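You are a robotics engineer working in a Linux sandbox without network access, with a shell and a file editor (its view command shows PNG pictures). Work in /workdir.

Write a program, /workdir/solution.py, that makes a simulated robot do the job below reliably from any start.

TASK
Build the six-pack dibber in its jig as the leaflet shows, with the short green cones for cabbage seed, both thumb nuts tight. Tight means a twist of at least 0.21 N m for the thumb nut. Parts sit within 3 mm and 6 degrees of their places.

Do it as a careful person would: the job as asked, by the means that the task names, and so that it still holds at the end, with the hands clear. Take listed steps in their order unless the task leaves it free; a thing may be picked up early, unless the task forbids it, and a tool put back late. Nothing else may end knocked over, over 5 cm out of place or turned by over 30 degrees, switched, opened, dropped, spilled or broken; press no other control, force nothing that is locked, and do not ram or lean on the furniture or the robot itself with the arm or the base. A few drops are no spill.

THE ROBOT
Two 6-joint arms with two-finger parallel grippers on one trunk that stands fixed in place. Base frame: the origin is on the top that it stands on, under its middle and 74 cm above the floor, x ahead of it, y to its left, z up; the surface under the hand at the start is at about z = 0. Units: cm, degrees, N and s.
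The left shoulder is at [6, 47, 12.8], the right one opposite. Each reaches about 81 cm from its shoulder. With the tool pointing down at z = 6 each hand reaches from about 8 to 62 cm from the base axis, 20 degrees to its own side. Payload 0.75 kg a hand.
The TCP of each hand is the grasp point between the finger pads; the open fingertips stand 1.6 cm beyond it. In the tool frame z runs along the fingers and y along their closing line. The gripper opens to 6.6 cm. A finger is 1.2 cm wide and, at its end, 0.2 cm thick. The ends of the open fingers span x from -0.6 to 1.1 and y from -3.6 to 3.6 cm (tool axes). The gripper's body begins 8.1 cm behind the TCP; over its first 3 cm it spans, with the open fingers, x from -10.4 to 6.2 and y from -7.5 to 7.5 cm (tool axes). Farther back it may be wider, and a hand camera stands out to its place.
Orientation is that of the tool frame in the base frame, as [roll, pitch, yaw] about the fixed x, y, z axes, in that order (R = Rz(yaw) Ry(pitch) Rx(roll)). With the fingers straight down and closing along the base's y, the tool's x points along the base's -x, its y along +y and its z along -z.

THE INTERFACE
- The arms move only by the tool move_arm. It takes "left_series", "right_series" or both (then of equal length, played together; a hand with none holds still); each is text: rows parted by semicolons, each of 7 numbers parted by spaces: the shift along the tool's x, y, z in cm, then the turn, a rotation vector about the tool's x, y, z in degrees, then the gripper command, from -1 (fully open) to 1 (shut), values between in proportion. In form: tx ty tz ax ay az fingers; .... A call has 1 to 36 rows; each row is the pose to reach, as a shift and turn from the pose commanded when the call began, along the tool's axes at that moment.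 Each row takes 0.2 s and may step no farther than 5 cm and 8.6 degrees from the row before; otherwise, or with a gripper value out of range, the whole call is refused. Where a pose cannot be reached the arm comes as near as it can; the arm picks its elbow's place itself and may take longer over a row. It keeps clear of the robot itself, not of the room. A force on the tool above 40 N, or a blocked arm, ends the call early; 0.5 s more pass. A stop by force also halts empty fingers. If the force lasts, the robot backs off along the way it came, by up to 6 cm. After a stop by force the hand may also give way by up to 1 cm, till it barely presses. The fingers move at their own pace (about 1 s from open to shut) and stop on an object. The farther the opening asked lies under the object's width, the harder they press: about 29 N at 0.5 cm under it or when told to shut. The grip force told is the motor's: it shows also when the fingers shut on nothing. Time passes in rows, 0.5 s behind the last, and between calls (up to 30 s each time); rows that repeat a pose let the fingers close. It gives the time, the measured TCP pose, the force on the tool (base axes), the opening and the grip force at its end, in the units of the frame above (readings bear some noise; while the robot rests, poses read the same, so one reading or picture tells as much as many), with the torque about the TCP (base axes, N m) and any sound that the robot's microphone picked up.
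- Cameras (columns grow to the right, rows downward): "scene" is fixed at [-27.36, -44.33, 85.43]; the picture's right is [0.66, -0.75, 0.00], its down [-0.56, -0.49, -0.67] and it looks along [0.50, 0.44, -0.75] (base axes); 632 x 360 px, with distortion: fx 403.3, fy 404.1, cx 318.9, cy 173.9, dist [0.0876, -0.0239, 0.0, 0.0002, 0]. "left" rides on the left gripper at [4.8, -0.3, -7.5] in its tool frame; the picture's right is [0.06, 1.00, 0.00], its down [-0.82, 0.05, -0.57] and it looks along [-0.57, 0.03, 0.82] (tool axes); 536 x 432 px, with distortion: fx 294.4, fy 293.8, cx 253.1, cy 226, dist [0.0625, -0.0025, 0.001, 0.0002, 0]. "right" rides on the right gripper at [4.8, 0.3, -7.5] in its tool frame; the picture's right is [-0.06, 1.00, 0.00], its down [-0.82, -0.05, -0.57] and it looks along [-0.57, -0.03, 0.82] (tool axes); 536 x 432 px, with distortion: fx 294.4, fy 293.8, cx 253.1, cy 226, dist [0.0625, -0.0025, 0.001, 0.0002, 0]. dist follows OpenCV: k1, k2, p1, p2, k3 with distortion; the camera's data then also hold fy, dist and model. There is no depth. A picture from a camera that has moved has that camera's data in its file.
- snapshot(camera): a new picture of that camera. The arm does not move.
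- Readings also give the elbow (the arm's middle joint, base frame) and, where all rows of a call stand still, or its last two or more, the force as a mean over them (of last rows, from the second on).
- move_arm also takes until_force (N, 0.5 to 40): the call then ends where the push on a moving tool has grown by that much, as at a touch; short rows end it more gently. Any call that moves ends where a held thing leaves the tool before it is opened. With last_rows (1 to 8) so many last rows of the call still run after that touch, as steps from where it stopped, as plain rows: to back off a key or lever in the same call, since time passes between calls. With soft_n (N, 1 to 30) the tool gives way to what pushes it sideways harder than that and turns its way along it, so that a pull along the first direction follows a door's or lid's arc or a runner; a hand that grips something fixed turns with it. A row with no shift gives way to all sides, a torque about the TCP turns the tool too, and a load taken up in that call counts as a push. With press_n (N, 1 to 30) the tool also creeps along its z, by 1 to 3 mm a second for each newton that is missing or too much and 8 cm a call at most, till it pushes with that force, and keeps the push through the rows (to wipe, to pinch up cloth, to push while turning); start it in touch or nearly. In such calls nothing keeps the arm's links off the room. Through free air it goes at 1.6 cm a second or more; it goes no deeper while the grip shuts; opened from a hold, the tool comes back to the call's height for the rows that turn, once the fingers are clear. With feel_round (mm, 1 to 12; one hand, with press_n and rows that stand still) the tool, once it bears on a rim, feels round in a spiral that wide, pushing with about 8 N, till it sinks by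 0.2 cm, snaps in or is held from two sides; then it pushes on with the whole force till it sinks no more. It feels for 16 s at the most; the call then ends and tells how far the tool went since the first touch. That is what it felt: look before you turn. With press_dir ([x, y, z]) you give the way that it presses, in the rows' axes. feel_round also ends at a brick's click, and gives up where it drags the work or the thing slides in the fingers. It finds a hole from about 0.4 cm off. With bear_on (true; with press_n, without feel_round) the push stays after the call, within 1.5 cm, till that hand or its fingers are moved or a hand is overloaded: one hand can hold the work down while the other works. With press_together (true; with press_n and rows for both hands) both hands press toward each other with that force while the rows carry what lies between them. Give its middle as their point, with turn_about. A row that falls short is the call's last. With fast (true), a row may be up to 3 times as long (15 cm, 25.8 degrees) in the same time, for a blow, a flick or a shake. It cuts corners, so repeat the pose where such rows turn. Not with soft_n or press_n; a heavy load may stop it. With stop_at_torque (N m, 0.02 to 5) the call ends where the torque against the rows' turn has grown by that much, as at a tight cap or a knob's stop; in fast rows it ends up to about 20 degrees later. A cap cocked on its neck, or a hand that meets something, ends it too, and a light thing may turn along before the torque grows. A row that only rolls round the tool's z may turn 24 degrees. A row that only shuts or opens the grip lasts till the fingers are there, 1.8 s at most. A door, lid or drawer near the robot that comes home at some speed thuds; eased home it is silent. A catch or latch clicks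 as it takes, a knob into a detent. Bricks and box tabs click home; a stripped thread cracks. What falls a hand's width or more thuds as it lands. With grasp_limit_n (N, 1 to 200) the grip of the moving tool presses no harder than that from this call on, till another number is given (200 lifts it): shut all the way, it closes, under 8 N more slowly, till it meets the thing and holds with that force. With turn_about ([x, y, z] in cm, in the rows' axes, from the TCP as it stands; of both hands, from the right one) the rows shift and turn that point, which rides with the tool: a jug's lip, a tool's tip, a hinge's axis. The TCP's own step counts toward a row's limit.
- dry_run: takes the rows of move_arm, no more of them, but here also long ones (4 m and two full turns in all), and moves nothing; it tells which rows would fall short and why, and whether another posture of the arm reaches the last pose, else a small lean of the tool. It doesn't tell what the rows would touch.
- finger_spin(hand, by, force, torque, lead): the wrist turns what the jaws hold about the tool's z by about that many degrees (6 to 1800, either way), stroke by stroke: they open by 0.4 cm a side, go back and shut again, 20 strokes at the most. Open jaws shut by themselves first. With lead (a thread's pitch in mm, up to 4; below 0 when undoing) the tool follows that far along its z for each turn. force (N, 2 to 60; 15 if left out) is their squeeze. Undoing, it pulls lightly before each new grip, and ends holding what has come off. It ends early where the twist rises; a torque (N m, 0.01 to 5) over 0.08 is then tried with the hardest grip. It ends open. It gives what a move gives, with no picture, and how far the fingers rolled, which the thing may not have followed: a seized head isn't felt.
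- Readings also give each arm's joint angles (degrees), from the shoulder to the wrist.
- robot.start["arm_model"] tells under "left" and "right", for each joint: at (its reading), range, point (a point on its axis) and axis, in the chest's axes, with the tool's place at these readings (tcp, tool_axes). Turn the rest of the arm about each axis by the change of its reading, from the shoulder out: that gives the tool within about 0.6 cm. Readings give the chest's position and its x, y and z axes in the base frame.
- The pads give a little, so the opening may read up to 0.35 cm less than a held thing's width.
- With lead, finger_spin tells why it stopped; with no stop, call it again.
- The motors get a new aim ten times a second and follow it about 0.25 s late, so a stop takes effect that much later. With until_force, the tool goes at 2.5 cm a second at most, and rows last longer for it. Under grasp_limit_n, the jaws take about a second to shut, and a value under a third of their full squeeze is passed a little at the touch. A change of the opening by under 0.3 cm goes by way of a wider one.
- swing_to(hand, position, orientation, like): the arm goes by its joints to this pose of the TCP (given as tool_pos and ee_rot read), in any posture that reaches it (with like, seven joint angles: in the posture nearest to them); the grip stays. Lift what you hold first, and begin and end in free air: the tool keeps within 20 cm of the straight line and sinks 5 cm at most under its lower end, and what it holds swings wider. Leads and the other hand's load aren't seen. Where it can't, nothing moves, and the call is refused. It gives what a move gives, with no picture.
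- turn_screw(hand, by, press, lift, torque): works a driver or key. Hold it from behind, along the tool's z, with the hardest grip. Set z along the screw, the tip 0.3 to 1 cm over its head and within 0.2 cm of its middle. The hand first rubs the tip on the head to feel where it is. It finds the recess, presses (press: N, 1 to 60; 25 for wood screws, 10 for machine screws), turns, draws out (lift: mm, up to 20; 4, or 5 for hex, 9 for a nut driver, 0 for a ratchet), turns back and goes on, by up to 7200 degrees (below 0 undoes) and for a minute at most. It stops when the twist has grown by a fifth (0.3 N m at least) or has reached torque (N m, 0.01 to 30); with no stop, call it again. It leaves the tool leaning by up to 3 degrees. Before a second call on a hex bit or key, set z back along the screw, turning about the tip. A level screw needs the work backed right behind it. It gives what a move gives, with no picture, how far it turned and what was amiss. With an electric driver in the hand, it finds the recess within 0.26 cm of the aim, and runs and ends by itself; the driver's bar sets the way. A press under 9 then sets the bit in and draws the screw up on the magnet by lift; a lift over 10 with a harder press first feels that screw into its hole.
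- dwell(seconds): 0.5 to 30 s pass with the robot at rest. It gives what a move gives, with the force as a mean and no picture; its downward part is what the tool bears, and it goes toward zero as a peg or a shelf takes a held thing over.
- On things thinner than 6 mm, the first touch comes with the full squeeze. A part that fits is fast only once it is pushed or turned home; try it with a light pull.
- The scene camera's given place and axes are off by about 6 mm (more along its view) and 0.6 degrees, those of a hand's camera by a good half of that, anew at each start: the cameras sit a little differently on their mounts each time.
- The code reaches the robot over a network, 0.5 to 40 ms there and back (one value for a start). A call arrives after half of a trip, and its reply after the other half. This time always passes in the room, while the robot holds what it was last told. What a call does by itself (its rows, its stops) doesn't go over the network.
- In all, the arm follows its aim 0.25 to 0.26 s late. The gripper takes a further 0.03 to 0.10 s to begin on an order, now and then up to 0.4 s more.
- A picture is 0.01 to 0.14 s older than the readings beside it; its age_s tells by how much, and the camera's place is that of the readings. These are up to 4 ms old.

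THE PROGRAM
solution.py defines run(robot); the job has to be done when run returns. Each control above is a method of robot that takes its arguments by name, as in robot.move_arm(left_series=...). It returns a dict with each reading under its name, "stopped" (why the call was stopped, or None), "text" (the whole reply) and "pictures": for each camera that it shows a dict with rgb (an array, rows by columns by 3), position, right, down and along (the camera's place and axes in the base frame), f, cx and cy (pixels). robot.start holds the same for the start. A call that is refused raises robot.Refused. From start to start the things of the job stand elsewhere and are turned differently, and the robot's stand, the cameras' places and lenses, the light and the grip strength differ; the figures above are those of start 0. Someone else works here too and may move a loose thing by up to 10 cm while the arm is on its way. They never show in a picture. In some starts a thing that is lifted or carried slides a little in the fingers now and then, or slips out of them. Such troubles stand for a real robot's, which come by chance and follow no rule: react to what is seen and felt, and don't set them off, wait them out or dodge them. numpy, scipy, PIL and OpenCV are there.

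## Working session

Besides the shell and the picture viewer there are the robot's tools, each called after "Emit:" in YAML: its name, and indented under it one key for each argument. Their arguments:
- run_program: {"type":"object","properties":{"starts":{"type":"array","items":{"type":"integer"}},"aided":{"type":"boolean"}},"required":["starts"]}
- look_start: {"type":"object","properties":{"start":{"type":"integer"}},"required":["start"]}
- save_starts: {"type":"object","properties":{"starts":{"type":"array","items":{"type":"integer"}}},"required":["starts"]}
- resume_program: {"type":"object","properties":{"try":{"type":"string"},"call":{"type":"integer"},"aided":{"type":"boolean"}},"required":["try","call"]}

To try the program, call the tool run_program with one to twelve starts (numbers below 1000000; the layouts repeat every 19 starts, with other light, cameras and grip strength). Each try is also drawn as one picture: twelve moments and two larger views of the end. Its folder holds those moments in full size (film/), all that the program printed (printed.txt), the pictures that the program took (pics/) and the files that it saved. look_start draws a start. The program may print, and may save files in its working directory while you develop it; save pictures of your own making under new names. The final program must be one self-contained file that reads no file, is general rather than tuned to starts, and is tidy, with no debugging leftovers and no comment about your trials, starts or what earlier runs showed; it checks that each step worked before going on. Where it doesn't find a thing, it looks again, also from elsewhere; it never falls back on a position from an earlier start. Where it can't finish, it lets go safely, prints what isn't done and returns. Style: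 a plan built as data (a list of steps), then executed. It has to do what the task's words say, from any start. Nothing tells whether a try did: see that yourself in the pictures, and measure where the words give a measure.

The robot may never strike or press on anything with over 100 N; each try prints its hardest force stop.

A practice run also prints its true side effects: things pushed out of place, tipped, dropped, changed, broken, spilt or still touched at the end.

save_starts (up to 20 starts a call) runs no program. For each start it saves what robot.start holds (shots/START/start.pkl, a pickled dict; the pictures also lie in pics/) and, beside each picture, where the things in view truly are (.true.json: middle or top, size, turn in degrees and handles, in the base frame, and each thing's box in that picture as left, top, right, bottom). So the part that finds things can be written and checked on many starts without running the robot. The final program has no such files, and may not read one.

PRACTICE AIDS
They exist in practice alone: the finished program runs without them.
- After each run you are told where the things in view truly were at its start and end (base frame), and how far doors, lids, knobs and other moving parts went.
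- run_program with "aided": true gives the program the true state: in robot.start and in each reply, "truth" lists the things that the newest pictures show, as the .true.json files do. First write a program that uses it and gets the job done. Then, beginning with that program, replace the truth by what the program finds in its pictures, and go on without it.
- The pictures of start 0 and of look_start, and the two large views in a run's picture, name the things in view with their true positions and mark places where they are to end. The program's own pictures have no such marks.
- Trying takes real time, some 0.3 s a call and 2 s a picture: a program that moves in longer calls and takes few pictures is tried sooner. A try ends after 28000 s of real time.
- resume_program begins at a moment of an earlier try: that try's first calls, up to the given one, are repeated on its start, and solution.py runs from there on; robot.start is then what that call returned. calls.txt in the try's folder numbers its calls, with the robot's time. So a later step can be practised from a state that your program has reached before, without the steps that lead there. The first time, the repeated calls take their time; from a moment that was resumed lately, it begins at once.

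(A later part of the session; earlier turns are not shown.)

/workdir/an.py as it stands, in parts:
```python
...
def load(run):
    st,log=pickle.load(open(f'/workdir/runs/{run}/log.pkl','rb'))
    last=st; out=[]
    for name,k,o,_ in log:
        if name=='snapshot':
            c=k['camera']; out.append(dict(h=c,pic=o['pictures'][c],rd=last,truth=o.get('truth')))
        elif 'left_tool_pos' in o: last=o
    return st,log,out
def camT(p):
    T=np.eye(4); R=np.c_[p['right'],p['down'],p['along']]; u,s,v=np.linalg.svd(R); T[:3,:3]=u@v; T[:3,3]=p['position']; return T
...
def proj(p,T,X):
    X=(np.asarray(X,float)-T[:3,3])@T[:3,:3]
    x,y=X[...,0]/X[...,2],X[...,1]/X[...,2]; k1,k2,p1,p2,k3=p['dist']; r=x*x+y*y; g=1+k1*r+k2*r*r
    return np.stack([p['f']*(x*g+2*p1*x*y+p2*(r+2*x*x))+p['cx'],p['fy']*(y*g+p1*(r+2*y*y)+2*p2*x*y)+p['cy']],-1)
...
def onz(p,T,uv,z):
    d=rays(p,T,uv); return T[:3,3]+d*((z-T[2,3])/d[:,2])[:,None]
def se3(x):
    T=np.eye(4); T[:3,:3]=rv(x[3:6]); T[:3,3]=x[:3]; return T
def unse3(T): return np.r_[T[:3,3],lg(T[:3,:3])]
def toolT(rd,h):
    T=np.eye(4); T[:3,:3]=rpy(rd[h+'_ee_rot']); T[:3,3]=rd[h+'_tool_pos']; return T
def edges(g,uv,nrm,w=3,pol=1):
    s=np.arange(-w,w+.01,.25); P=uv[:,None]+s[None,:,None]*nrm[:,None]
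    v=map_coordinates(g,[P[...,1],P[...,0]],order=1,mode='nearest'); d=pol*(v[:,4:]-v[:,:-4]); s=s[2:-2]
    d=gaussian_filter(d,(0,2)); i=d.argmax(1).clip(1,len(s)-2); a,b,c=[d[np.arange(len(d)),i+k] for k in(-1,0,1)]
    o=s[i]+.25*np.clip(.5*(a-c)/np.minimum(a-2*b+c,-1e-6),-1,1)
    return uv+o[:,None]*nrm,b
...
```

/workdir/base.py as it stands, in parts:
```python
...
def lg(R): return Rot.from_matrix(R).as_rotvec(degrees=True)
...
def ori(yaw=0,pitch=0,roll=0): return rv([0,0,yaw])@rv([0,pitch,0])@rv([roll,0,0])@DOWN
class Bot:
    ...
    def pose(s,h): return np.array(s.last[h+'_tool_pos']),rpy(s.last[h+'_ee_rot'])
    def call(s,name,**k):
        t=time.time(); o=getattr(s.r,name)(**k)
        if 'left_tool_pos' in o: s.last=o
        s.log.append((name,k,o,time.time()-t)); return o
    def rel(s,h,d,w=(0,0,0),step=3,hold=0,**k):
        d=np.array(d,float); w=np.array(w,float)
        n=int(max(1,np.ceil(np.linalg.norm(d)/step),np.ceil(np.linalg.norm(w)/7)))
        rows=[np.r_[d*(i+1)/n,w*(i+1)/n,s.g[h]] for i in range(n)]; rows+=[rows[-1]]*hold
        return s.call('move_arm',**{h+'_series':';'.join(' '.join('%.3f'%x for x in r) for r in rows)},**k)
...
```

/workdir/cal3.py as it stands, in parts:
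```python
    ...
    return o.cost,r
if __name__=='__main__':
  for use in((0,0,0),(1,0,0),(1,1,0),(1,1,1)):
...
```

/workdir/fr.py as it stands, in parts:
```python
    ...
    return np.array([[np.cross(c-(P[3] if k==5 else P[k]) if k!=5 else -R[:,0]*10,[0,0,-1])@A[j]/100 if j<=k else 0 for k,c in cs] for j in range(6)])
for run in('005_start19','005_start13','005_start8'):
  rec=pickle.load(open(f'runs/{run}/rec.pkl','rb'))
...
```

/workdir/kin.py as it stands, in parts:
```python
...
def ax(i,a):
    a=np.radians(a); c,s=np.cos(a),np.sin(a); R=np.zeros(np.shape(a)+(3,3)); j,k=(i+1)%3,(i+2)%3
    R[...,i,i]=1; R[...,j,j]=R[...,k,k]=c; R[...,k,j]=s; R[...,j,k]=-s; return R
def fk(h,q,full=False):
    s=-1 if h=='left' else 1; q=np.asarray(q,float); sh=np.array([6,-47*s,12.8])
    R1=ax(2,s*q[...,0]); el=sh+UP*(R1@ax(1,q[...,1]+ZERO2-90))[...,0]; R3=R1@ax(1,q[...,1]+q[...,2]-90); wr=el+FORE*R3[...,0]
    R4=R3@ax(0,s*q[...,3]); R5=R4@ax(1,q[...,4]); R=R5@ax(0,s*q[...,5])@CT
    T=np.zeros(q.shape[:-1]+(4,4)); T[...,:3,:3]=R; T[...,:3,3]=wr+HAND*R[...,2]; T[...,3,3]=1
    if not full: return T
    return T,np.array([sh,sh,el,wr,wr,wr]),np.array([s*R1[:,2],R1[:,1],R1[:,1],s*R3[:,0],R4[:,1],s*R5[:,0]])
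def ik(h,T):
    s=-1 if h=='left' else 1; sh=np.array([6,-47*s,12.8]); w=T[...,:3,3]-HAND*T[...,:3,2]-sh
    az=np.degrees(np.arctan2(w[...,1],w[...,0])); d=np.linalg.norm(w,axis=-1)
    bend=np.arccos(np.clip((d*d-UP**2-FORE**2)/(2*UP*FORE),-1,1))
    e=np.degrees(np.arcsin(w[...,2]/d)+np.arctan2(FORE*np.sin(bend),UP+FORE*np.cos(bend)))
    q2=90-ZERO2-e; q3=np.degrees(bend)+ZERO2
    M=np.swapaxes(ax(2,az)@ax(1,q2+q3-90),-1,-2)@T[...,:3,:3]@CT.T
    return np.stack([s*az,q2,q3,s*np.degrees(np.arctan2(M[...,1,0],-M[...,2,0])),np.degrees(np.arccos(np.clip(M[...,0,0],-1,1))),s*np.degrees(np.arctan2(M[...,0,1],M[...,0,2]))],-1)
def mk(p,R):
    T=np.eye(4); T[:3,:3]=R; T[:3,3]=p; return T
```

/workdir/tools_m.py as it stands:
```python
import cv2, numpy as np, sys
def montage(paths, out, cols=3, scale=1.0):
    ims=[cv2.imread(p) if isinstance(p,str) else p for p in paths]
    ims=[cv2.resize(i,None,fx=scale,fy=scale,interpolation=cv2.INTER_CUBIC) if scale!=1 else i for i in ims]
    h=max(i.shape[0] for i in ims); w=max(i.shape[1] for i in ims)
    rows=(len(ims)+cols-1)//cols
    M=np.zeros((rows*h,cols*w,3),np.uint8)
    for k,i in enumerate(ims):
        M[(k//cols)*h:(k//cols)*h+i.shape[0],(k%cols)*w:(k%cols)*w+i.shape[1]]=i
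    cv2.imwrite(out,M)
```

```bash
cd /workdir && cat > fr2.py <<'EOF'
from an import *
exec(open('kin.py').read())
rec=pickle.load(open(f'runs/005_start19/rec.pkl','rb'))
for h,q0,q,o in rec[:24]:
    qm=ik(h,toolT(o,h))
    print('dq',(q-q0).round(1),'e',q-qm,o[h+'_wrist_force'])
EOF
python3 fr2.py
```

```text
dq [ 32.   15.5   8.6  14.1 -35.2 -15.1] e [-0.11 -0.52  0.18  0.16 -0.14 -0.48] [-0.6, -0.9, 2.9]
dq [ 0.1  0.9 -0.2 -2.   0.3 -0.9] e [-0.12 -0.47 -0.03 -0.03 -0.03 -0.65] [-1.4, 1.9, 0.2]
dq [-0.2 -0.3  0.1  0.4 -0.3 -0. ] e [-0.12 -0.79  0.08  0.16 -0.38  0.07] [0.6, -1.6, 2.2]
dq [  6.1 -19.7  13.2  -2.8   0.3 -17.2] e [ 0.21 -0.5  -0.42 -0.04  0.2  -0.1 ] [4.2, -5.2, 1.7]
dq [ 0.7  1.6  1.2 -1.   0.  -0.6] e [ 0.17 -0.06 -0.15 -0.11  0.18 -0.03] [0.5, 1.0, 3.0]
dq [-0.1 -0.7 -0.1 -0.4 -0.3  0.1] e [ 0.22 -0.82 -0.18 -0.36 -0.2   0.2 ] [1.7, -5.0, 1.4]
dq [ 12.8  29.9 -32.4 -27.    3.    2.2] e [ 0.14 -0.17 -0.95 -0.2  -0.01  0.2 ] [-1.8, 6.7, -2.9]
dq [ 0.9  2.1 -0.8  0.8 -1.5  0.1] e [ 0.31 -0.21 -0.84 -0.08 -0.27  0.26] [-1.2, 8.6, -2.4]
dq [ 0.6 -0.1  0.5 -0.1 -0.3 -0.1] e [ 0.41 -0.34 -0.36 -0.18 -0.28  0.34] [-0.6, 4.2, 0.3]
dq [-4.1  3.6 -5.8  7.5 -0.7 20.6] e [-0.19 -0.66 -0.31  0.02 -0.42  0.12] [-2.5, 6.4, -2.8]
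dq [ 0.9 -0.4  2.3 -1.6  1.3  1. ] e [ 0.06 -1.05  0.31 -0.07 -0.15 -0.14] [1.6, -5.7, 2.4]
dq [ 0.5  0.6  0.6 -0.6  0.4  0.6] e [ 0.05 -0.47  0.12 -0.28 -0.08 -0.14] [-0.4, -0.8, 3.3]
dq [-4.4 -1.8 -9.4  2.9  2.3 19.4] e [-0.12 -1.53 -0.73 -0.01 -0.17  0.2 ] [-0.4, -0.9, -5.4]
dq [ 1.2  0.8 -1.   0.5 -2.6 -0.9] e [ 0.07 -0.68 -0.46  0.07 -0.81 -0.15] [-2.1, 4.5, -4.5]
dq [ 0.2 -0.7 -0.1 -0.3 -0.6 -0.4] e [ 0.08 -1.4  -0.43 -0.32 -0.45 -0.2 ] [1.0, -2.5, -1.6]
dq [  7.5   5.7 -12.9  -7.4  23.5 -10.3] e [ 0.05 -0.19 -1.26 -0.15  0.33 -0.39] [-2.3, 10.6, -5.9]
dq [-0.2  1.1  0.8  0.1  0.3 -0.6] e [-0.16 -0.27 -0.4  -0.13  0.28 -0.1 ] [-1.3, 3.8, -0.2]
dq [ 0.1  0.5 -0.3 -0.   0.3  0.1] e [-0.07 -0.33 -0.7  -0.18  0.3   0.07] [-0.9, 9.5, -5.3]
dq [-21.3   8.1  -5.3  31.3   7.3  -8.8] e [ 0.1  -0.34 -0.76  0.36  0.05 -0.11] [-6.4, 10.6, -5.7]
dq [ 1.3 -1.1  0.4  0.6 -0.6  2.6] e [ 0.17 -1.36 -0.46  0.4  -0.02  0.31] [7.3, -11.6, 4.3]
dq [-0.3 -0.2 -0.2  0.1  0.3 -0. ] e [-0.11 -1.46 -0.75  0.55  0.31  0.22] [3.6, -5.2, -0.4]
dq [ -8.5  -0.7  -1.    6.9 -10.1 -21.6] e [-0.09 -1.6  -1.59  0.44  0.38  0.03] [4.9, -5.5, -0.1]
dq [-1.8  0.8  0.1  0.4 -0.3  0.1] e [ 0.21 -0.78 -1.53  0.3   0.34  0.24] [-2.7, 3.0, -3.2]
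dq [-0.3  0.4  0.3  0.2  0.3 -0.1] e [-0.01 -0.48 -0.85  0.29  0.22  0.15] [-7.6, 8.1, -4.2]
```

```bash
cd /workdir && cat > ex5.py <<'EOF'
def run(robot):
    np.set_printoptions(precision=2,suppress=True,linewidth=170)
    b=Bot(robot); h='left'; cmd={}; rec=[]
    def goq(q,n,hold=0,tag='',**k):
        q0=ik(h,cmd[h]); Ts=list(fk(h,q0+(q-q0)*np.linspace(0,1,n+1)[1:,None]))
        D=np.linalg.inv(cmd[h])@np.array(Ts+[Ts[-1]]*hold)
        o=b.call('move_arm',**{h+'_series':';'.join(' '.join('%.4f'%x for x in np.r_[d[:3,3],lg(d[:3,:3]),-1]) for d in D)},**k)
        cmd[h]=Ts[-1]; p,R=b.pose(h); rec.append((tag,q-q0,q-ik(h,mk(p,R)),ik(h,mk(p,R)),o['t']))
    b.call('swing_to',hand=h,position=[30,5,22],orientation=[180,0,180]); cmd[h]=mk([30,5,22],ori()); q=ik(h,cmd[h])
    for i in range(8): goq(q,1,0,'zero')
    for i in range(5): goq(q,5,0,'zero5')
    for n,hold,a in ((1,0,2),(6,0,2),(1,5,2),(16,0,2)):
        for i in range(8):
            goq(q+a*np.array([1,-1,1,1,1,1])*(1-2*(i%2))/2,n,hold,f'n{n}h{hold}')
    goq(q-1,3)
    for i in range(30): goq(q-1+.05*i,1,0,'ramp')
    for i in range(8): goq(q+2*np.array([1,-1,1,1,1,1])*(1-2*(i%2))/2,3,0,'uf',until_force=35)
    pickle.dump(rec,open('rec.pkl','wb'))
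EOF
cat base.py kin.py ex5.py > solution.py
```

```text
(no output)
```

Emit:
run_program:
  starts: [19]

```text
start 19: the program ran to its end; ended at 112 s after 85 calls; force stops 0; side effects: none; picture: runs/006_start19/film.png
truly, at the start (base frame, cm): short cone middle [36.1, 30.1, 2.0], turned -71.0 degrees; short cone middle [40.2, 24.2, 2.0], turned -161.0 degrees; short cone middle [33.1, 21.9, 2.0], turned 97.0 degrees; short cone middle [17.5, 12.7, 2.0], turned 64.0 degrees; short cone middle [12.2, 14.4, 2.0], turned -66.0 degrees; short cone middle [29.9, -19.8, 2.0], turned 128.0 degrees; keeper plate middle [9.5, -20.3, 0.6], turned -106.0 degrees; dibber handle middle [21.2, -30.5, 1.0], turned -89.0 degrees; spacer middle [42.8, -13.6, 2.0], turned -144.0 degrees; spacer middle [39.2, -8.7, 2.0], turned -163.0 degrees; thumb nut middle [20.9, 5.8, 0.9], turned -173.0 degrees; thumb nut middle [13.1, -34.9, 0.9], turned 139.0 degrees; dibber plate middle [30.0, -5.0, 9.7], turned -90.0 degrees; long cone middle [23.8, 27.3, 4.1], turned -84.0 degrees; cone block middle [26.5, 25.3, 3.1], turned -84.0 degrees; long cone middle [28.1, 32.4, 4.1], turned -84.0 degrees
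truly, at the end (base frame, cm): short cone middle [36.1, 30.1, 2.0], turned -71.0 degrees; short cone middle [40.2, 24.2, 2.0], turned -161.0 degrees; short cone middle [33.1, 21.9, 2.0], turned 97.0 degrees; short cone middle [17.5, 12.7, 2.0], turned 64.0 degrees; short cone middle [12.2, 14.4, 2.0], turned -66.0 degrees; short cone middle [29.9, -19.8, 2.0], turned 128.0 degrees; keeper plate middle [9.5, -20.3, 0.6], turned -106.0 degrees; dibber handle middle [21.2, -30.5, 1.0], turned -89.0 degrees; spacer middle [42.8, -13.6, 2.0], turned -144.0 degrees; spacer middle [39.2, -8.7, 2.0], turned -163.0 degrees; thumb nut middle [20.9, 5.8, 0.9], turned -173.0 degrees; thumb nut middle [13.1, -34.9, 0.9], turned 139.0 degrees; dibber plate middle [30.0, -5.0, 9.7], turned -90.0 degrees; cone block middle [26.5, 25.3, 3.1], turned -84.0 degrees; long cone middle [23.8, 27.3, 4.1], turned -84.0 degrees; leaflet middle [56.7, -6.5, 13.3], turned -92.0 degrees
```

```bash
cd /workdir && python3 - <<'EOF'
from an import *
rec=pickle.load(open('runs/006_start19/rec.pkl','rb'))
for t,d,e,q,tt in rec:
    if t.startswith('zero'): print(t,e)
for tag in ('n1h0','n6h0','n1h5','n16h0','uf'):
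    E=np.array([e for t,d,e,q,tt in rec if t==tag])
    print(tag,'half',(E[2::2].mean(0)-E[1::2].mean(0))/2,'sd',np.sqrt((E[2::2].var(0,ddof=1)+E[1::2].var(0,ddof=1))/2))
Q=np.array([q for t,d,e,q,tt in rec if t=='ramp']); print((Q-Q[0]).T)
EOF
```

```text
zero [-0.06 -0.17 -1.09 -0.03  0.32  0.34]
zero [-0.06 -0.18 -1.07 -0.03  0.3   0.34]
zero [-0.07 -0.2  -1.03 -0.03  0.29  0.33]
zero [-0.06 -0.22 -0.98 -0.03  0.26  0.34]
zero [-0.1  -0.19 -1.02  0.06  0.32  0.31]
zero [-0.09 -0.21 -1.    0.06  0.31  0.32]
zero [-0.09 -0.21 -0.97  0.06  0.29  0.32]
zero [-0.1  -0.27 -0.84  0.06  0.22  0.31]
zero5 [-0.09 -0.28 -0.82  0.06  0.21  0.32]
zero5 [-0.09 -0.32 -0.76  0.06  0.19  0.33]
zero5 [-0.09 -0.34 -0.72  0.06  0.17  0.32]
zero5 [-0.08 -0.35 -0.7   0.06  0.16  0.33]
zero5 [-0.08 -0.35 -0.73  0.06  0.18  0.33]
n1h0 half [-0.04 -0.89  0.55  0.23  0.26  0.26] sd [0.17 0.22 0.45 0.04 0.18 0.14]
n6h0 half [ 0.05 -0.68  0.17  0.17  0.41 -0.01] sd [0.08 0.1  0.24 0.11 0.15 0.07]
n1h5 half [-0.11 -0.71  0.3   0.22  0.26  0.12] sd [0.1  0.44 1.04 0.17 0.58 0.1 ]
n16h0 half [ 0.11 -0.67  0.18  0.13  0.19  0.04] sd [0.09 0.14 0.23 0.12 0.25 0.12]
uf half [ 0.08 -0.65  0.06  0.19  0.45  0.15] sd [0.08 0.18 0.38 0.08 0.32 0.11]
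[[ 0.    0.02  0.03  0.01  0.01  0.12  0.17  0.26  0.33  0.45  0.47  0.47  0.47  0.48  0.47  0.53  0.53  0.55  0.59  0.61  0.61  0.83  0.98  0.96  0.97  0.96  0.96
   1.04  1.13  1.14]
 [ 0.   -0.08 -0.12 -0.11 -0.1  -0.2  -0.16 -0.17 -0.23 -0.26 -0.23 -0.22 -0.33 -0.26 -0.21 -0.31 -0.24 -0.24 -0.2  -0.28 -0.3  -0.29 -0.26 -0.29 -0.18 -0.15 -0.14
  -0.21 -0.05 -0.04]
 [ 0.   -0.01 -0.19 -0.29 -0.31 -0.19 -0.22 -0.28 -0.09  0.13  0.07  0.25  0.43  0.48  0.41  0.57  0.51  0.49  0.39  0.51  0.6   0.58  0.53  0.59  0.52  0.48  0.6
   1.16  1.03  1.04]
 [ 0.   -0.04 -0.   -0.   -0.    0.05 -0.02 -0.02 -0.02  0.02  0.42  0.54  0.59  0.58  0.67  0.63  0.83  0.83  0.88  0.93  1.02  0.95  0.95  1.    1.21  1.21  1.21
   1.21  1.4   1.4 ]
 [ 0.   -0.05  0.31  0.39  0.42  0.31  0.6   0.68  0.54  0.49  0.65  0.65  0.49  0.59  0.67  0.47  0.91  0.93  0.91  0.77  0.75  1.3   1.32  1.2   1.4   1.41  1.28
   1.01  1.44  1.43]
 [ 0.    0.01  0.03  0.01  0.01  0.13  0.16  0.25  0.32  0.45  0.53  0.55  0.55  0.56  0.56  0.62  0.64  0.67  0.71  0.74  0.76  0.96  1.11  1.1   1.14  1.14  1.13
   1.3   1.12  1.13]]
```

```bash
cd /workdir
cat > cal5.py <<'EOF'
from an import *
exec(open('kin.py').read())
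from multiprocessing import Pool
def pmodel(hs=4.1,hr=.74):
    M=np.array([[x*hs/2,y*hs,0] for x in(-1,1) for y in(-1,0,1)],float)
    a=np.linspace(0,2*np.pi,20,endpoint=False); U=np.c_[np.cos(a),np.sin(a),0*a]
    P=[(M[:,None]+hr*U).reshape(-1,3)]; N=[np.tile(U,(6,1))]; kind=[np.zeros(120)]
    s=np.linspace(-1,1,21)
    for sg in(-1,1):
        P.append(np.c_[3.8*s,0*s+9*sg,0*s]); N.append(np.tile([0,-sg,0],(21,1))); kind.append(s*0+1)
        P.append(np.c_[0*s+4.25*sg,8.5*s,0*s]); N.append(np.tile([-sg,0,0],(21,1))); kind.append(s*0+2)
    return M,np.concatenate(P),np.concatenate(N),np.concatenate(kind).astype(int)
def holes(p,T,C):
    g=p['rgb'].min(2).astype(np.float32); gs=cv2.GaussianBlur(g,(0,0),.6)
    u=proj(p,T,C).astype(int); top=np.percentile(gs[max(0,u[1]-40):u[1]+40,max(0,u[0]-40):u[0]+40],88)
    m=(gs>.78*top).astype(np.uint8); cs,hi=cv2.findContours(m,cv2.RETR_CCOMP,cv2.CHAIN_APPROX_NONE)
    c=[]
    for k,h in zip(cs,hi[0]):
        if h[3]<0 or len(k)<8: continue
        X=onz(p,T,k[:,0],C[2]); m_=X.mean(0); r=np.linalg.norm(X-m_,axis=1)
        if .55<r.mean()<1.2 and r.std()<.2 and np.linalg.norm(m_-C)<11: c.append(proj(p,T,m_))
    return np.array(c)
def do(run):
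    D=[]; st,log,V=load(run); M,P,N,kind=pmodel()
    C=np.array([t['centre'] for t in st['truth'] if t['name']=='dibber plate'][0]); C[2]=5.7
    for v in V:
        p=v['pic']; T=camT(p); c=holes(p,T,C)
        if len(c)!=6: continue
        X=onz(p,T,c,5.7); X=X-X.mean(0); idx=[np.linalg.norm(X-m,axis=1).argmin() for m in M]
        if len(set(idx))<6: continue
        c=c[idx]; T0=T.copy(); T0[:3,3]-=C
        T=T0@se3(least_squares(lambda x:np.r_[(proj(p,T0@se3(x),M)-c).ravel(),x/10],np.zeros(6)).x)
        g=p['rgb'].min(2).astype(np.float32)
        for it in range(3):
            uv=proj(p,T,P); tg=proj(p,T,P+.01*np.cross(N,[0,0,1]))-uv; n=np.c_[tg[:,1],-tg[:,0]]; n/=np.linalg.norm(n,axis=1)[:,None]
            n*=np.sign(((proj(p,T,P+.01*N)-uv)*n).sum(1))[:,None]
            e,s=edges(g,uv,n,2.5); ok=(s>5)&(uv>3).all(1)&(uv<[532,428]).all(1)
            def f(x): return ((proj(p,T@se3(x),P+N*x[6:][kind][:,None])-e)*n).sum(1)[ok]
            o=least_squares(f,np.zeros(9),loss='cauchy',f_scale=.2); T=T@se3(o.x)
        good=abs(o.fun)<.4
        v.update(run=run,C=C,Tp=T,P=(P+N*o.x[6:][kind][:,None])[ok][good],e=e[ok][good],n=n[ok][good],sz=o.x[6:],T=camT(p)); D.append(v)
    return D
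if __name__=='__main__':
    D=sum(Pool(2).map(do,['005_start19','005_start13','005_start8']),[]); print(len(D))
    d=np.array([np.linalg.norm(v['Tp'][:3,3]) for v in D]); S=np.array([v['sz'] for v in D])
    for a,b in((0,25),(25,32),(32,70)): print(a,((d>a)&(d<b)).sum(),np.median(S[(d>a)&(d<b)],0).round(3))
    pickle.dump(D,open('cal.pkl','wb'))
EOF
python3 cal5.py
cat > cal6.py <<'EOF'
from an import *
exec(open('kin.py').read())
D=pickle.load(open('cal.pkl','rb'))
def grav(h,q):
    F,P,A=fk(h,q,True); ms=[(1,(P[1]+P[2])/2,.8),(2,(P[2]+P[4])/2,.75),(5,P[4]+(F[:3,3]-P[4])*.45-F[:3,0]*.7,.8)]
    return np.array([sum(m*9.81*np.cross(c-P[j],[0,0,-1])@A[j]/100 for k,c,m in ms if k>=j) for j in range(6)])
def fit(run,use):
    G={}
    rec=pickle.load(open(f'runs/{run}/rec.pkl','rb'))
    for h in('left','right'):
        V=[v for v in D if v['run']==run and v['h']==h]
        X=se3(np.mean([unse3(np.linalg.inv(toolT(v['rd'],h))@v['T']) for v in V],0))
        for v in V:
            v['q']=ik(h,v['T']@np.linalg.inv(X)); v['tau']=grav(h,v['q']); r=[r for r in rec if r[3]['t']==v['rd']['t']][0]; v['dq']=np.tanh((r[2]-r[1])/1)
        G[h]=V,X
    def cams(x):
        for k,(h,(V,X)) in enumerate(G.items()):
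            y=x[2+24*k:26+24*k]
            for v in V:
                Tc=fk(h,v['q']+y[:6]+use[0]*y[12:18]*v['tau']+use[1]*y[18:24]*v['dq'])@X@se3(y[6:12]); Tc[:3,3]-=v['C']+[0,0,x[1]]; Tc[:3,3]/=1+x[0]/100
                yield v,Tc
    def f(x):
        r=[((proj(v['pic'],Tc,v['P'][::3])-v['e'][::3])*v['n'][::3]).sum(1)/2 for v,Tc in cams(x)]
        return np.r_[np.concatenate(r),x[2:]/np.tile([3]*6+[.3]*3+[.4]*3+[1]*12,2)]
    o=least_squares(f,np.zeros(50),loss='soft_l1',f_scale=1)
    E=np.array([np.r_[(Tc@np.linalg.inv(v['Tp']))[:3,3],lg((Tc@np.linalg.inv(v['Tp']))[:3,:3])] for v,Tc in cams(o.x)])
    print(run,use,len(E),'px',2*o.fun[:-48].std().round(2),'scale%,dz',o.x[:2],'E',E.std(0))
    for k in range(2): y=o.x[2+24*k:26+24*k]; print('   off',y[:6],'cam',y[6:12],'\n       comp',y[12:18],'back',y[18:]) if use[1] else None
    return [(v,Tc) for v,Tc in cams(o.x)]
if __name__=='__main__':
  for run in ['005_start19','005_start13','005_start8']:
    for use in((0,0),(1,0),(1,1)): fit(run,use)
EOF
time python3 cal6.py
```

```text
88
0 15 [ 0.01 -0.   -0.02]
25 48 [-0.   -0.   -0.02]
32 25 [-0.01 -0.   -0.03]
005_start19 (0, 0) 27 px 0.36 scale%,dz [ 0.   -0.06] E [0.03 0.03 0.03 0.26 0.14 0.29]
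005_start19 (1, 0) 27 px 0.34 scale%,dz [ 0.02 -0.04] E [0.02 0.03 0.03 0.25 0.14 0.27]
005_start19 (1, 1) 27 px 0.32 scale%,dz [ 0.15 -0.12] E [0.02 0.02 0.03 0.25 0.15 0.24]
   off [ 0.32 -0.09  0.24 -0.33 -1.09 -2.83] cam [ 0.12 -0.08 -0.03  0.07  0.05  0.06] 
       comp [ 0.    0.04  0.02 -0.1  -0.15 -0.  ] back [ 0.02 -0.01  0.01  0.02  0.    0.01]
   off [ 2.47  0.38 -1.   -4.86 -1.28  1.3 ] cam [-0.04  0.13 -0.7  -0.23  0.02  0.05] 
       comp [ 0.    0.03  0.11  0.25  0.29 -0.  ] back [0.01 0.03 0.03 0.05 0.   0.  ]
005_start13 (0, 0) 32 px 0.52 scale%,dz [-0.26  0.17] E [0.04 0.05 0.05 0.22 0.28 0.2 ]
005_start13 (1, 0) 32 px 0.38 scale%,dz [-0.14  0.33] E [0.04 0.04 0.05 0.14 0.19 0.2 ]
005_start13 (1, 1) 32 px 0.32 scale%,dz [-0.32  0.39] E [0.03 0.04 0.04 0.16 0.2  0.18]
   off [ 1.1  -0.21 -0.97 -2.53 -0.49  0.13] cam [ 0.23 -0.2   0.1   0.06  0.21  0.1 ] 
       comp [ 0.    0.03  0.16 -0.32  0.01 -0.16] back [ 0.02 -0.04 -0.04 -0.02 -0.    0.03]
   off [-0.39 -2.24  0.7   2.75 -0.76 -3.94] cam [ 0.1   0.06 -0.3   0.05  0.47  0.15] 
       comp [ 0.    0.11 -0.02  0.59 -0.15  0.08] back [ 0.02  0.   -0.03  0.02 -0.06  0.  ]
005_start8 (0, 0) 29 px 0.42 scale%,dz [-0.23 -0.01] E [0.03 0.03 0.04 0.22 0.32 0.36]
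005_start8 (1, 0) 29 px 0.38 scale%,dz [-0.27  0.1 ] E [0.02 0.03 0.03 0.22 0.32 0.36]
005_start8 (1, 1) 29 px 0.34 scale%,dz [-0.18 -0.04] E [0.02 0.03 0.04 0.2  0.35 0.34]
   off [ 0.68 -0.02 -1.4  -1.48 -0.35  0.19] cam [-0.44 -0.35  0.11 -0.16 -0.13 -0.04] 
       comp [ 0.    0.03  0.31 -0.   -0.01  0.09] back [-0.01  0.04  0.02 -0.   -0.01 -0.06]
   off [ 1.03 -0.43 -1.02 -0.63 -2.28  0.1 ] cam [-0.49 -0.06 -0.48 -0.42  0.04  0.08] 
       comp [ 0.    0.09  0.37  0.43 -0.47 -0.18] back [ 0.02 -0.01 -0.02  0.    0.01  0.14]
real	0m14.948s
user	0m26.619s
sys	0m0.104s
```

```bash
cd /workdir
cat > g2.py <<'EOF'
from cal6 import *
from tools_m import montage
def rect(p,T,O,U,W,ur,wr,s,step=1,gam=.8):
    u=np.arange(*ur,1/s); w=np.arange(*wr,1/s); A,B=np.meshgrid(u,w)
    uv=proj(p,T,np.array(O)+A[...,None]*np.array(U)+B[...,None]*np.array(W))
    im=cv2.remap(p['rgb'][...,::-1],uv[...,0].astype('f'),uv[...,1].astype('f'),cv2.INTER_CUBIC); im=(255*(im/255.)**gam).astype(np.uint8)
    ov=im.copy()
    for a in np.arange(np.ceil(ur[0]/step)*step,ur[1],step): x=int(round((a-ur[0])*s)); cv2.line(ov,(x,0),(x,3000),(255,0,0),1); cv2.putText(im,'%g'%round(a,2),(x+1,10),0,.38,(0,0,255))
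    for a in np.arange(np.ceil(wr[0]/step)*step,wr[1],step): y=int(round((a-wr[0])*s)); cv2.line(ov,(0,y),(3000,y),(255,0,0),1); cv2.putText(im,'%g'%round(a,2),(0,y-1),0,.38,(0,0,255))
    return cv2.addWeighted(im,.75,ov,.25,0)
if __name__=='__main__':
    L=fit('005_start19',(0,0)); st,log,V=load('002_start0')
    from cal5 import pmodel
    M,P,N,kind=pmodel(); ims=[]
    for i in (4,5):
        v=V[i]; p=v['pic']; T=camT(p); T[:3,3]-=[30,-5,5.7]; g=p['rgb'].min(2).astype(np.float32)
        c=np.array([[189,115],[240,115],[290,115],[196,160],[241,161],[286,161]] if i==4 else [[204,228],[258,229],[312,229],[211,251],[258,252],[304,252]],float)
        T=T@se3(least_squares(lambda x:np.r_[(proj(p,T@se3(x),M)-c).ravel(),x/3],np.zeros(6)).x)
        for it in range(3):
            uv=proj(p,T,P); tg=proj(p,T,P+.01*np.cross(N,[0,0,1]))-uv; n=np.c_[tg[:,1],-tg[:,0]]; n/=np.linalg.norm(n,axis=1)[:,None]
            n*=np.sign(((proj(p,T,P+.01*N)-uv)*n).sum(1))[:,None]
            e,s=edges(g,uv,n,2.5); ok=(s>5)
            T=T@se3(least_squares(lambda x:((proj(p,T@se3(x),P)-e)*n).sum(1)[ok],np.zeros(6),loss='cauchy',f_scale=.2).x)
        T[2,3]+=5.7; print(T[:3,3])
        if i==4: ims+=[rect(p,T,[0,0,1],[0,1,0],[1,0,0],(-14,14),(-9,9),32),rect(p,T,[0,0,5.7],[0,1,0],[1,0,0],(-14,14),(-9,9),32)]
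        else: ims+=[rect(p,T,[0,0,0],[0,1,0],[0,0,1],(-14,14),(0,18),32),rect(p,T,[0,0,0],[0,1,0],[0,0,1],(5,10),(12.5,15.7),175,.5)]
    montage(ims,'v/a.png',2)
EOF
python3 g2.py
```

```text
005_start19 (0, 0) 27 px 0.36 scale%,dz [ 0.   -0.06] E [0.03 0.03 0.03 0.26 0.14 0.29]
[-11.27   1.51  29.64]
[-21.63  -0.23  16.68]
```

View /workdir/v/a.png

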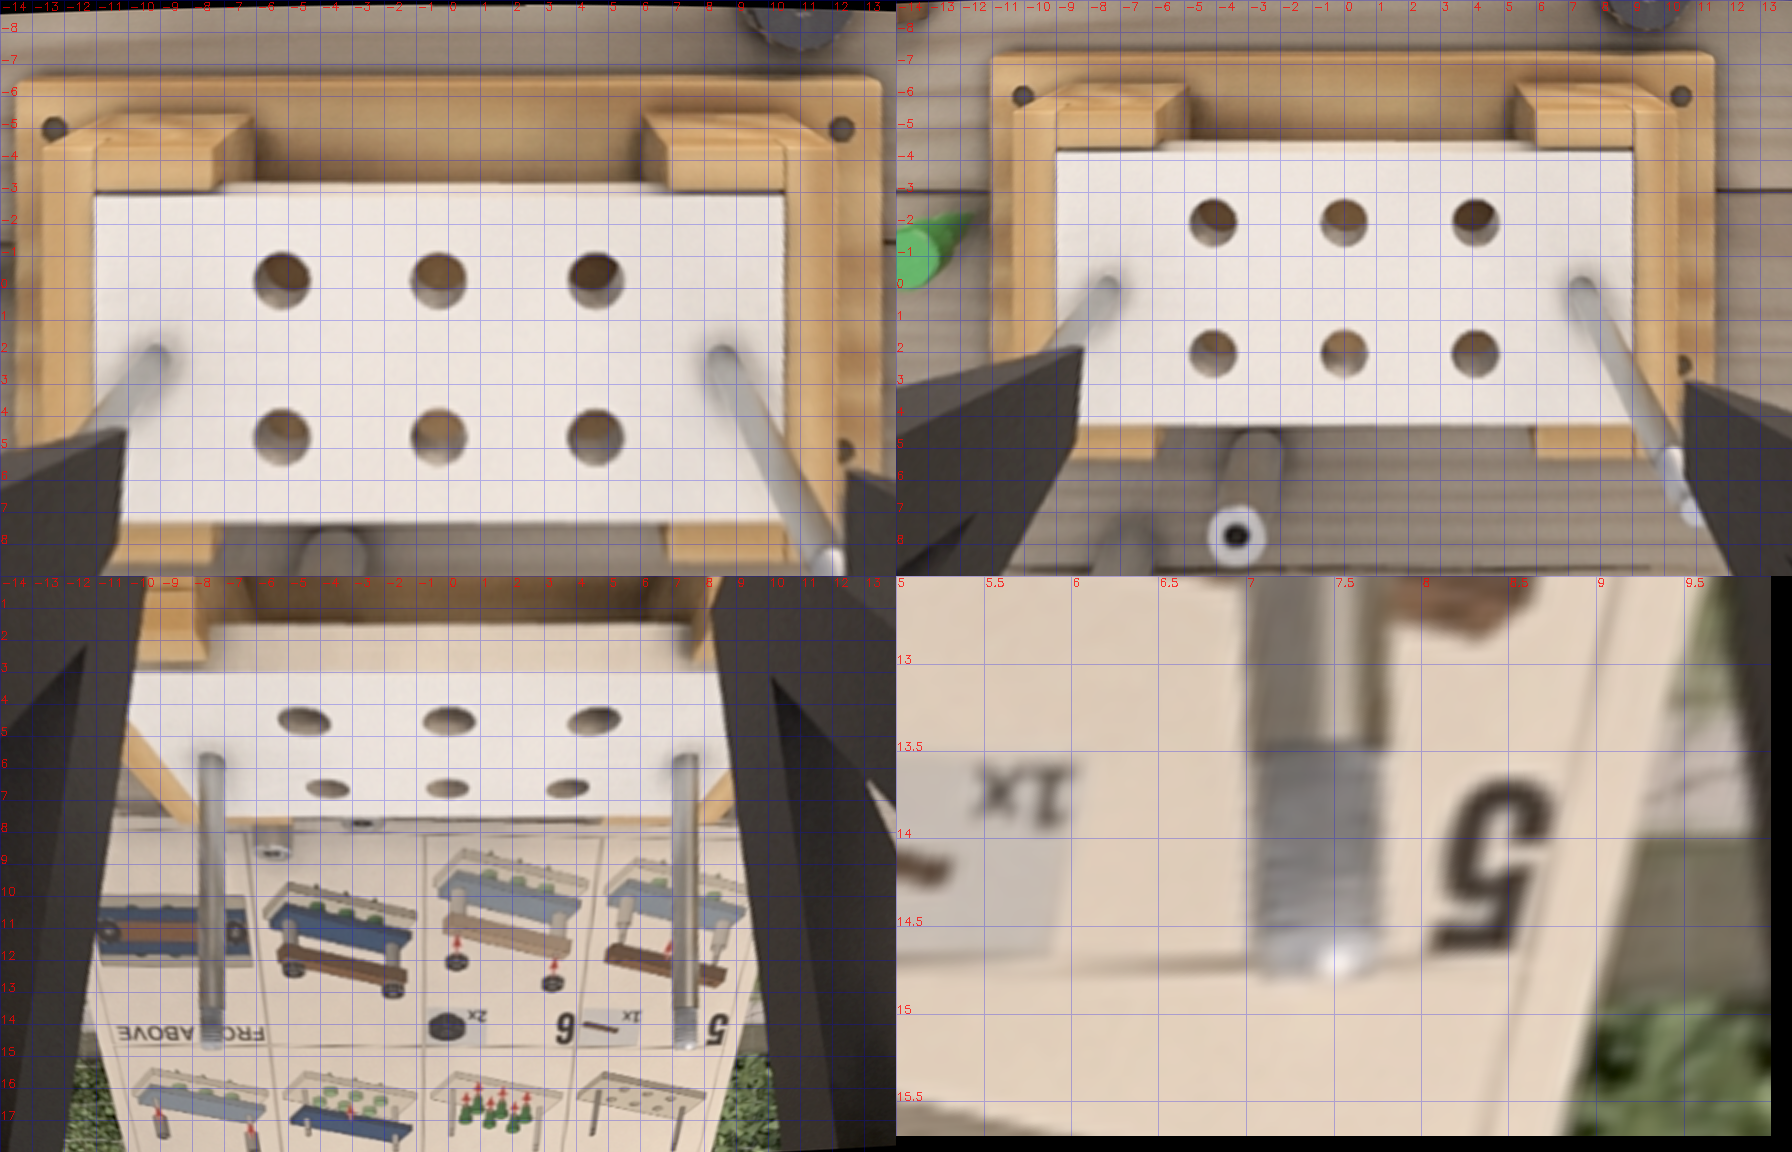

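```bash
cd /workdir
cat > col.py <<'EOF'
from an import *
import json
from tools_m import montage
S={}; ims=[]
for i in range(19):
    st=pickle.load(open(f'shots/{i}/start.pkl','rb'))
    for c in('left','right'):
        p=st['pictures'][c]; im=cv2.GaussianBlur(p['rgb'].astype('f'),(0,0),1)+4
        L=np.log(im); F=np.dstack([L[...,1]-L[...,0],L[...,2]-L[...,1],L.mean(2)])
        top=F[:150].reshape(-1,3); m=(abs(top[:,1]+.1)<.17); ref=np.median(top[m],0); S.setdefault('table abs',[]).append(ref); F-=ref
        S.setdefault('finger',[]).append(F[200,60])
        for t in json.load(open(f'shots/{i}/pics/000_{c}.true.json'))['things']:
            if 'box' in t:
                b=t['box']; u,v=(b[0]+b[2])//2,(b[1]+b[3])//2
                if b[0]>0 and b[1]>0 and b[2]<535 and (b[3]<150 or t['name']=='leaflet'): S.setdefault(t['name'],[]).append(F[v+1,u+(4 if 'nut' in t['name'] else 0)])
    if i in(0,5,13,14,16,3):
        p=st['pictures']['scene']; T=camT(p); im=p['rgb'][...,::-1].copy(); ims.append((p,T,im))
for k,v in S.items(): print(k,len(v),np.percentile(v,[5,50,95],axis=0).T.round(2).tolist())
out=[]
for p,T,im in ims:
    for c,r in [((0,0,z),5) for z in(0,4)]+[((0,0,8),3.5)]+[(np.array([0,0,8])+s*np.array([-22,0,50]),2) for s in (.25,.5,.75,1)]+[((6,47*s,z),r) for s in(-1,1) for z,r in((0,10.5),(8,6))]:
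        a=np.linspace(0,6.3,30); cv2.polylines(im,[proj(p,T,np.array(c)+r*np.c_[np.cos(a),np.sin(a),0*a]).astype(np.int32)],0,(0,0,255))
    out.append(im)
montage(out,'v/a.png',3)
EOF
python3 col.py
```

```text
table abs 38 [[-0.12, -0.06, -0.02], [-0.15, -0.11, -0.06], [4.64, 4.85, 5.05]]
finger 38 [[-0.01, 0.01, 0.05], [-0.01, 0.03, 0.08], [-1.16, -0.72, 0.1]]
short cone 39 [[0.7, 0.79, 0.87], [-0.55, -0.49, -0.43], [-0.46, -0.22, -0.08]]
spacer 9 [[0.06, 0.09, 0.09], [0.09, 0.14, 0.16], [-0.22, 0.09, 0.3]]
long cone 12 [[-0.54, -0.5, -0.46], [-0.53, -0.47, -0.44], [-0.06, -0.01, 0.08]]
thumb nut 5 [[0.05, 0.08, 0.1], [0.16, 0.16, 0.18], [-2.17, -1.03, -0.83]]
dibber handle 2 [[-0.2, -0.2, -0.19], [-0.18, -0.18, -0.17], [-0.26, -0.26, -0.25]]
leaflet 1 [[0.01, 0.01, 0.01], [0.02, 0.02, 0.02], [0.23, 0.23, 0.23]]
keeper plate 1 [[0.46, 0.46, 0.46], [0.51, 0.51, 0.51], [-0.22, -0.22, -0.22]]
```

View /workdir/v/a.png

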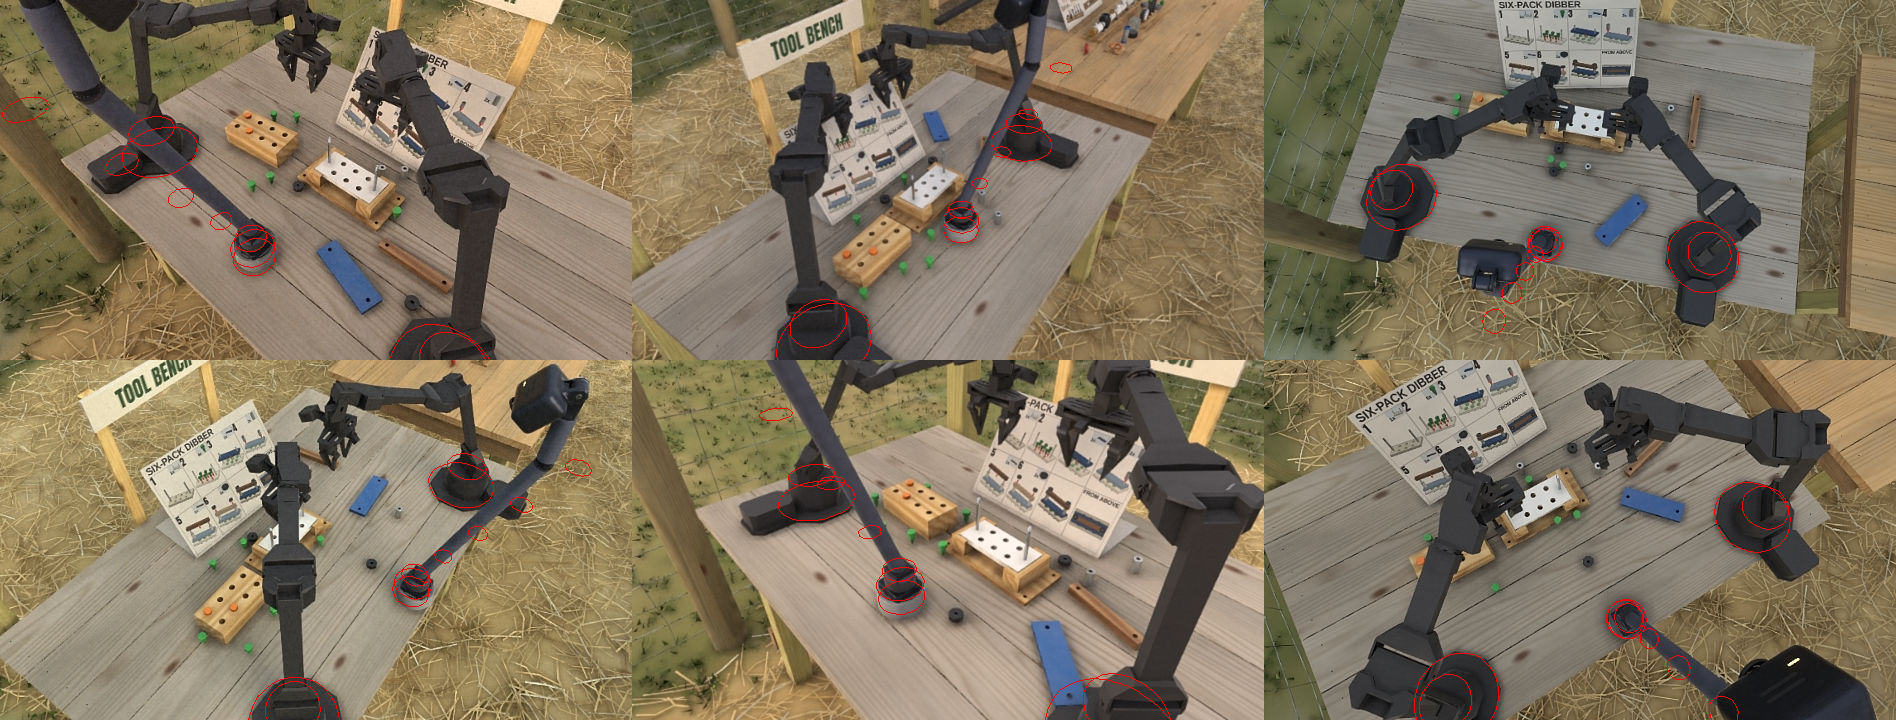

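```bash
cd /workdir
cat > fr3.py <<'EOF'
from an import *
exec(open('kin.py').read())
R=[]
for run in('005_start19','005_start13','005_start8'):
  for h,q0,q,o in pickle.load(open(f'runs/{run}/rec.pkl','rb')):
    qm=ik(h,toolT(o,h)); T,P,A=fk(h,qm,True)
    arms=np.array([[np.cross(c-P[j],[0,0,-1])@A[j]/100 for c in (P[2],P[3],T[:3,3])] for j in range(6)])
    tf=np.cross(A,T[:3,3]-P)/100@o[h+'_wrist_force']; tt=A@o[h+'_wrist_torque']
    R.append((q0,q,qm,arms,tf,tt))
q0,q,qm,arms,tf,tt=map(np.array,zip(*R)); dq=q-q0; e=q-qm
sag=np.zeros_like(e); W=np.zeros(6)
for j,cols in((0,[]),(1,[0,1,2]),(2,[1,2]),(3,[2]),(4,[2]),(5,[])):
    big=abs(dq[:,j])>1.5; X=np.c_[arms[:,j][:,cols],np.sign(dq[:,j])]; c=np.linalg.lstsq(X[big],e[big,j],rcond=None)[0]
    sag[:,j]=X[:,:-1]@c[:-1]; W[j]=c[-1]; X2=np.c_[tf[:,j],tt[:,j]]; c2=np.linalg.lstsq(X2,e[:,j]-sag[:,j],rcond=None)[0]
    print(j,c,(X@c-e[:,j])[big].std().round(2),'force',c2,(X2@c2-e[:,j]+sag[:,j]).std().round(2))
small=np.where(abs(dq).max(1)<4)[0]; small=small[small>0]
def pred(S,W):
    s=S[small-1]+dq[small]; return s-np.clip(s,-W,W)
dm=qm[small]-qm[small-1]
def score(name,p):
    E=np.array([(fk('left',qm[i]+d)[:3,3]-fk('left',qm[i])[:3,3])@ax(2,-qm[i,0]) for i,d in zip(small,p-dm)])
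    print(name,(p-dm).std(0),'rad,tan,z',E.std(0).round(3))
score('none',dq[small])
for Wx in (W,np.array([.05,.7,.5,.15,.3,.1]),np.array([.0,.65,.3,.1,.2,.05])):
    print(Wx)
    score('abs',pred(np.clip(e-sag,-Wx,Wx),Wx)); score('abs noclip',pred(e-sag,Wx))
    S=np.zeros_like(e)
    for i in range(1,len(e)): S[i]=np.clip(S[i-1]+dq[i],-Wx,Wx)
    score('play',pred(S,Wx)); score('mix',pred((S+e-sag)/2,Wx))
EOF
python3 fr3.py
```

```text
0 [0.05] 0.17 force [-0.03 -0.13] 0.18
1 [-2.02 -0.25 -1.21  0.68] 0.26 force [-0.07 -0.69] 0.63
2 [ 0.95 -2.38  0.43] 0.42 force [-0.14 -0.28] 0.39
3 [-2.49  0.15] 0.14 force [ 0.06 -1.3 ] 0.16
4 [-0.08  0.23] 0.27 force [-0.   -0.68] 0.26
5 [0.15] 0.22 force [ 0.   -1.63] 0.23
none [0.18 0.51 0.44 0.24 0.33 0.27] rad,tan,z [0.17 0.13 0.37]
[0.05 0.68 0.43 0.15 0.23 0.15]
abs [0.14 0.16 0.29 0.17 0.24 0.21] rad,tan,z [0.08 0.1  0.14]
abs noclip [0.16 0.17 0.29 0.15 0.23 0.2 ] rad,tan,z [0.08 0.11 0.14]
play [0.15 0.18 0.3  0.19 0.26 0.23] rad,tan,z [0.08 0.1  0.14]
mix [0.13 0.16 0.26 0.16 0.22 0.2 ] rad,tan,z [0.07 0.09 0.12]
[0.05 0.7  0.5  0.15 0.3  0.1 ]
abs [0.14 0.17 0.29 0.17 0.25 0.22] rad,tan,z [0.09 0.1  0.14]
abs noclip [0.16 0.17 0.29 0.15 0.23 0.2 ] rad,tan,z [0.08 0.11 0.14]
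play [0.15 0.18 0.31 0.19 0.27 0.23] rad,tan,z [0.09 0.1  0.15]
mix [0.13 0.16 0.27 0.16 0.24 0.19] rad,tan,z [0.08 0.09 0.13]
[0.   0.65 0.3  0.1  0.2  0.05]
abs [0.18 0.16 0.29 0.18 0.24 0.23] rad,tan,z [0.08 0.13 0.14]
abs noclip [0.18 0.18 0.31 0.16 0.23 0.21] rad,tan,z [0.08 0.12 0.14]
play [0.18 0.19 0.3  0.19 0.26 0.24] rad,tan,z [0.08 0.13 0.13]
mix [0.15 0.16 0.26 0.16 0.22 0.2 ] rad,tan,z [0.07 0.11 0.12]
```

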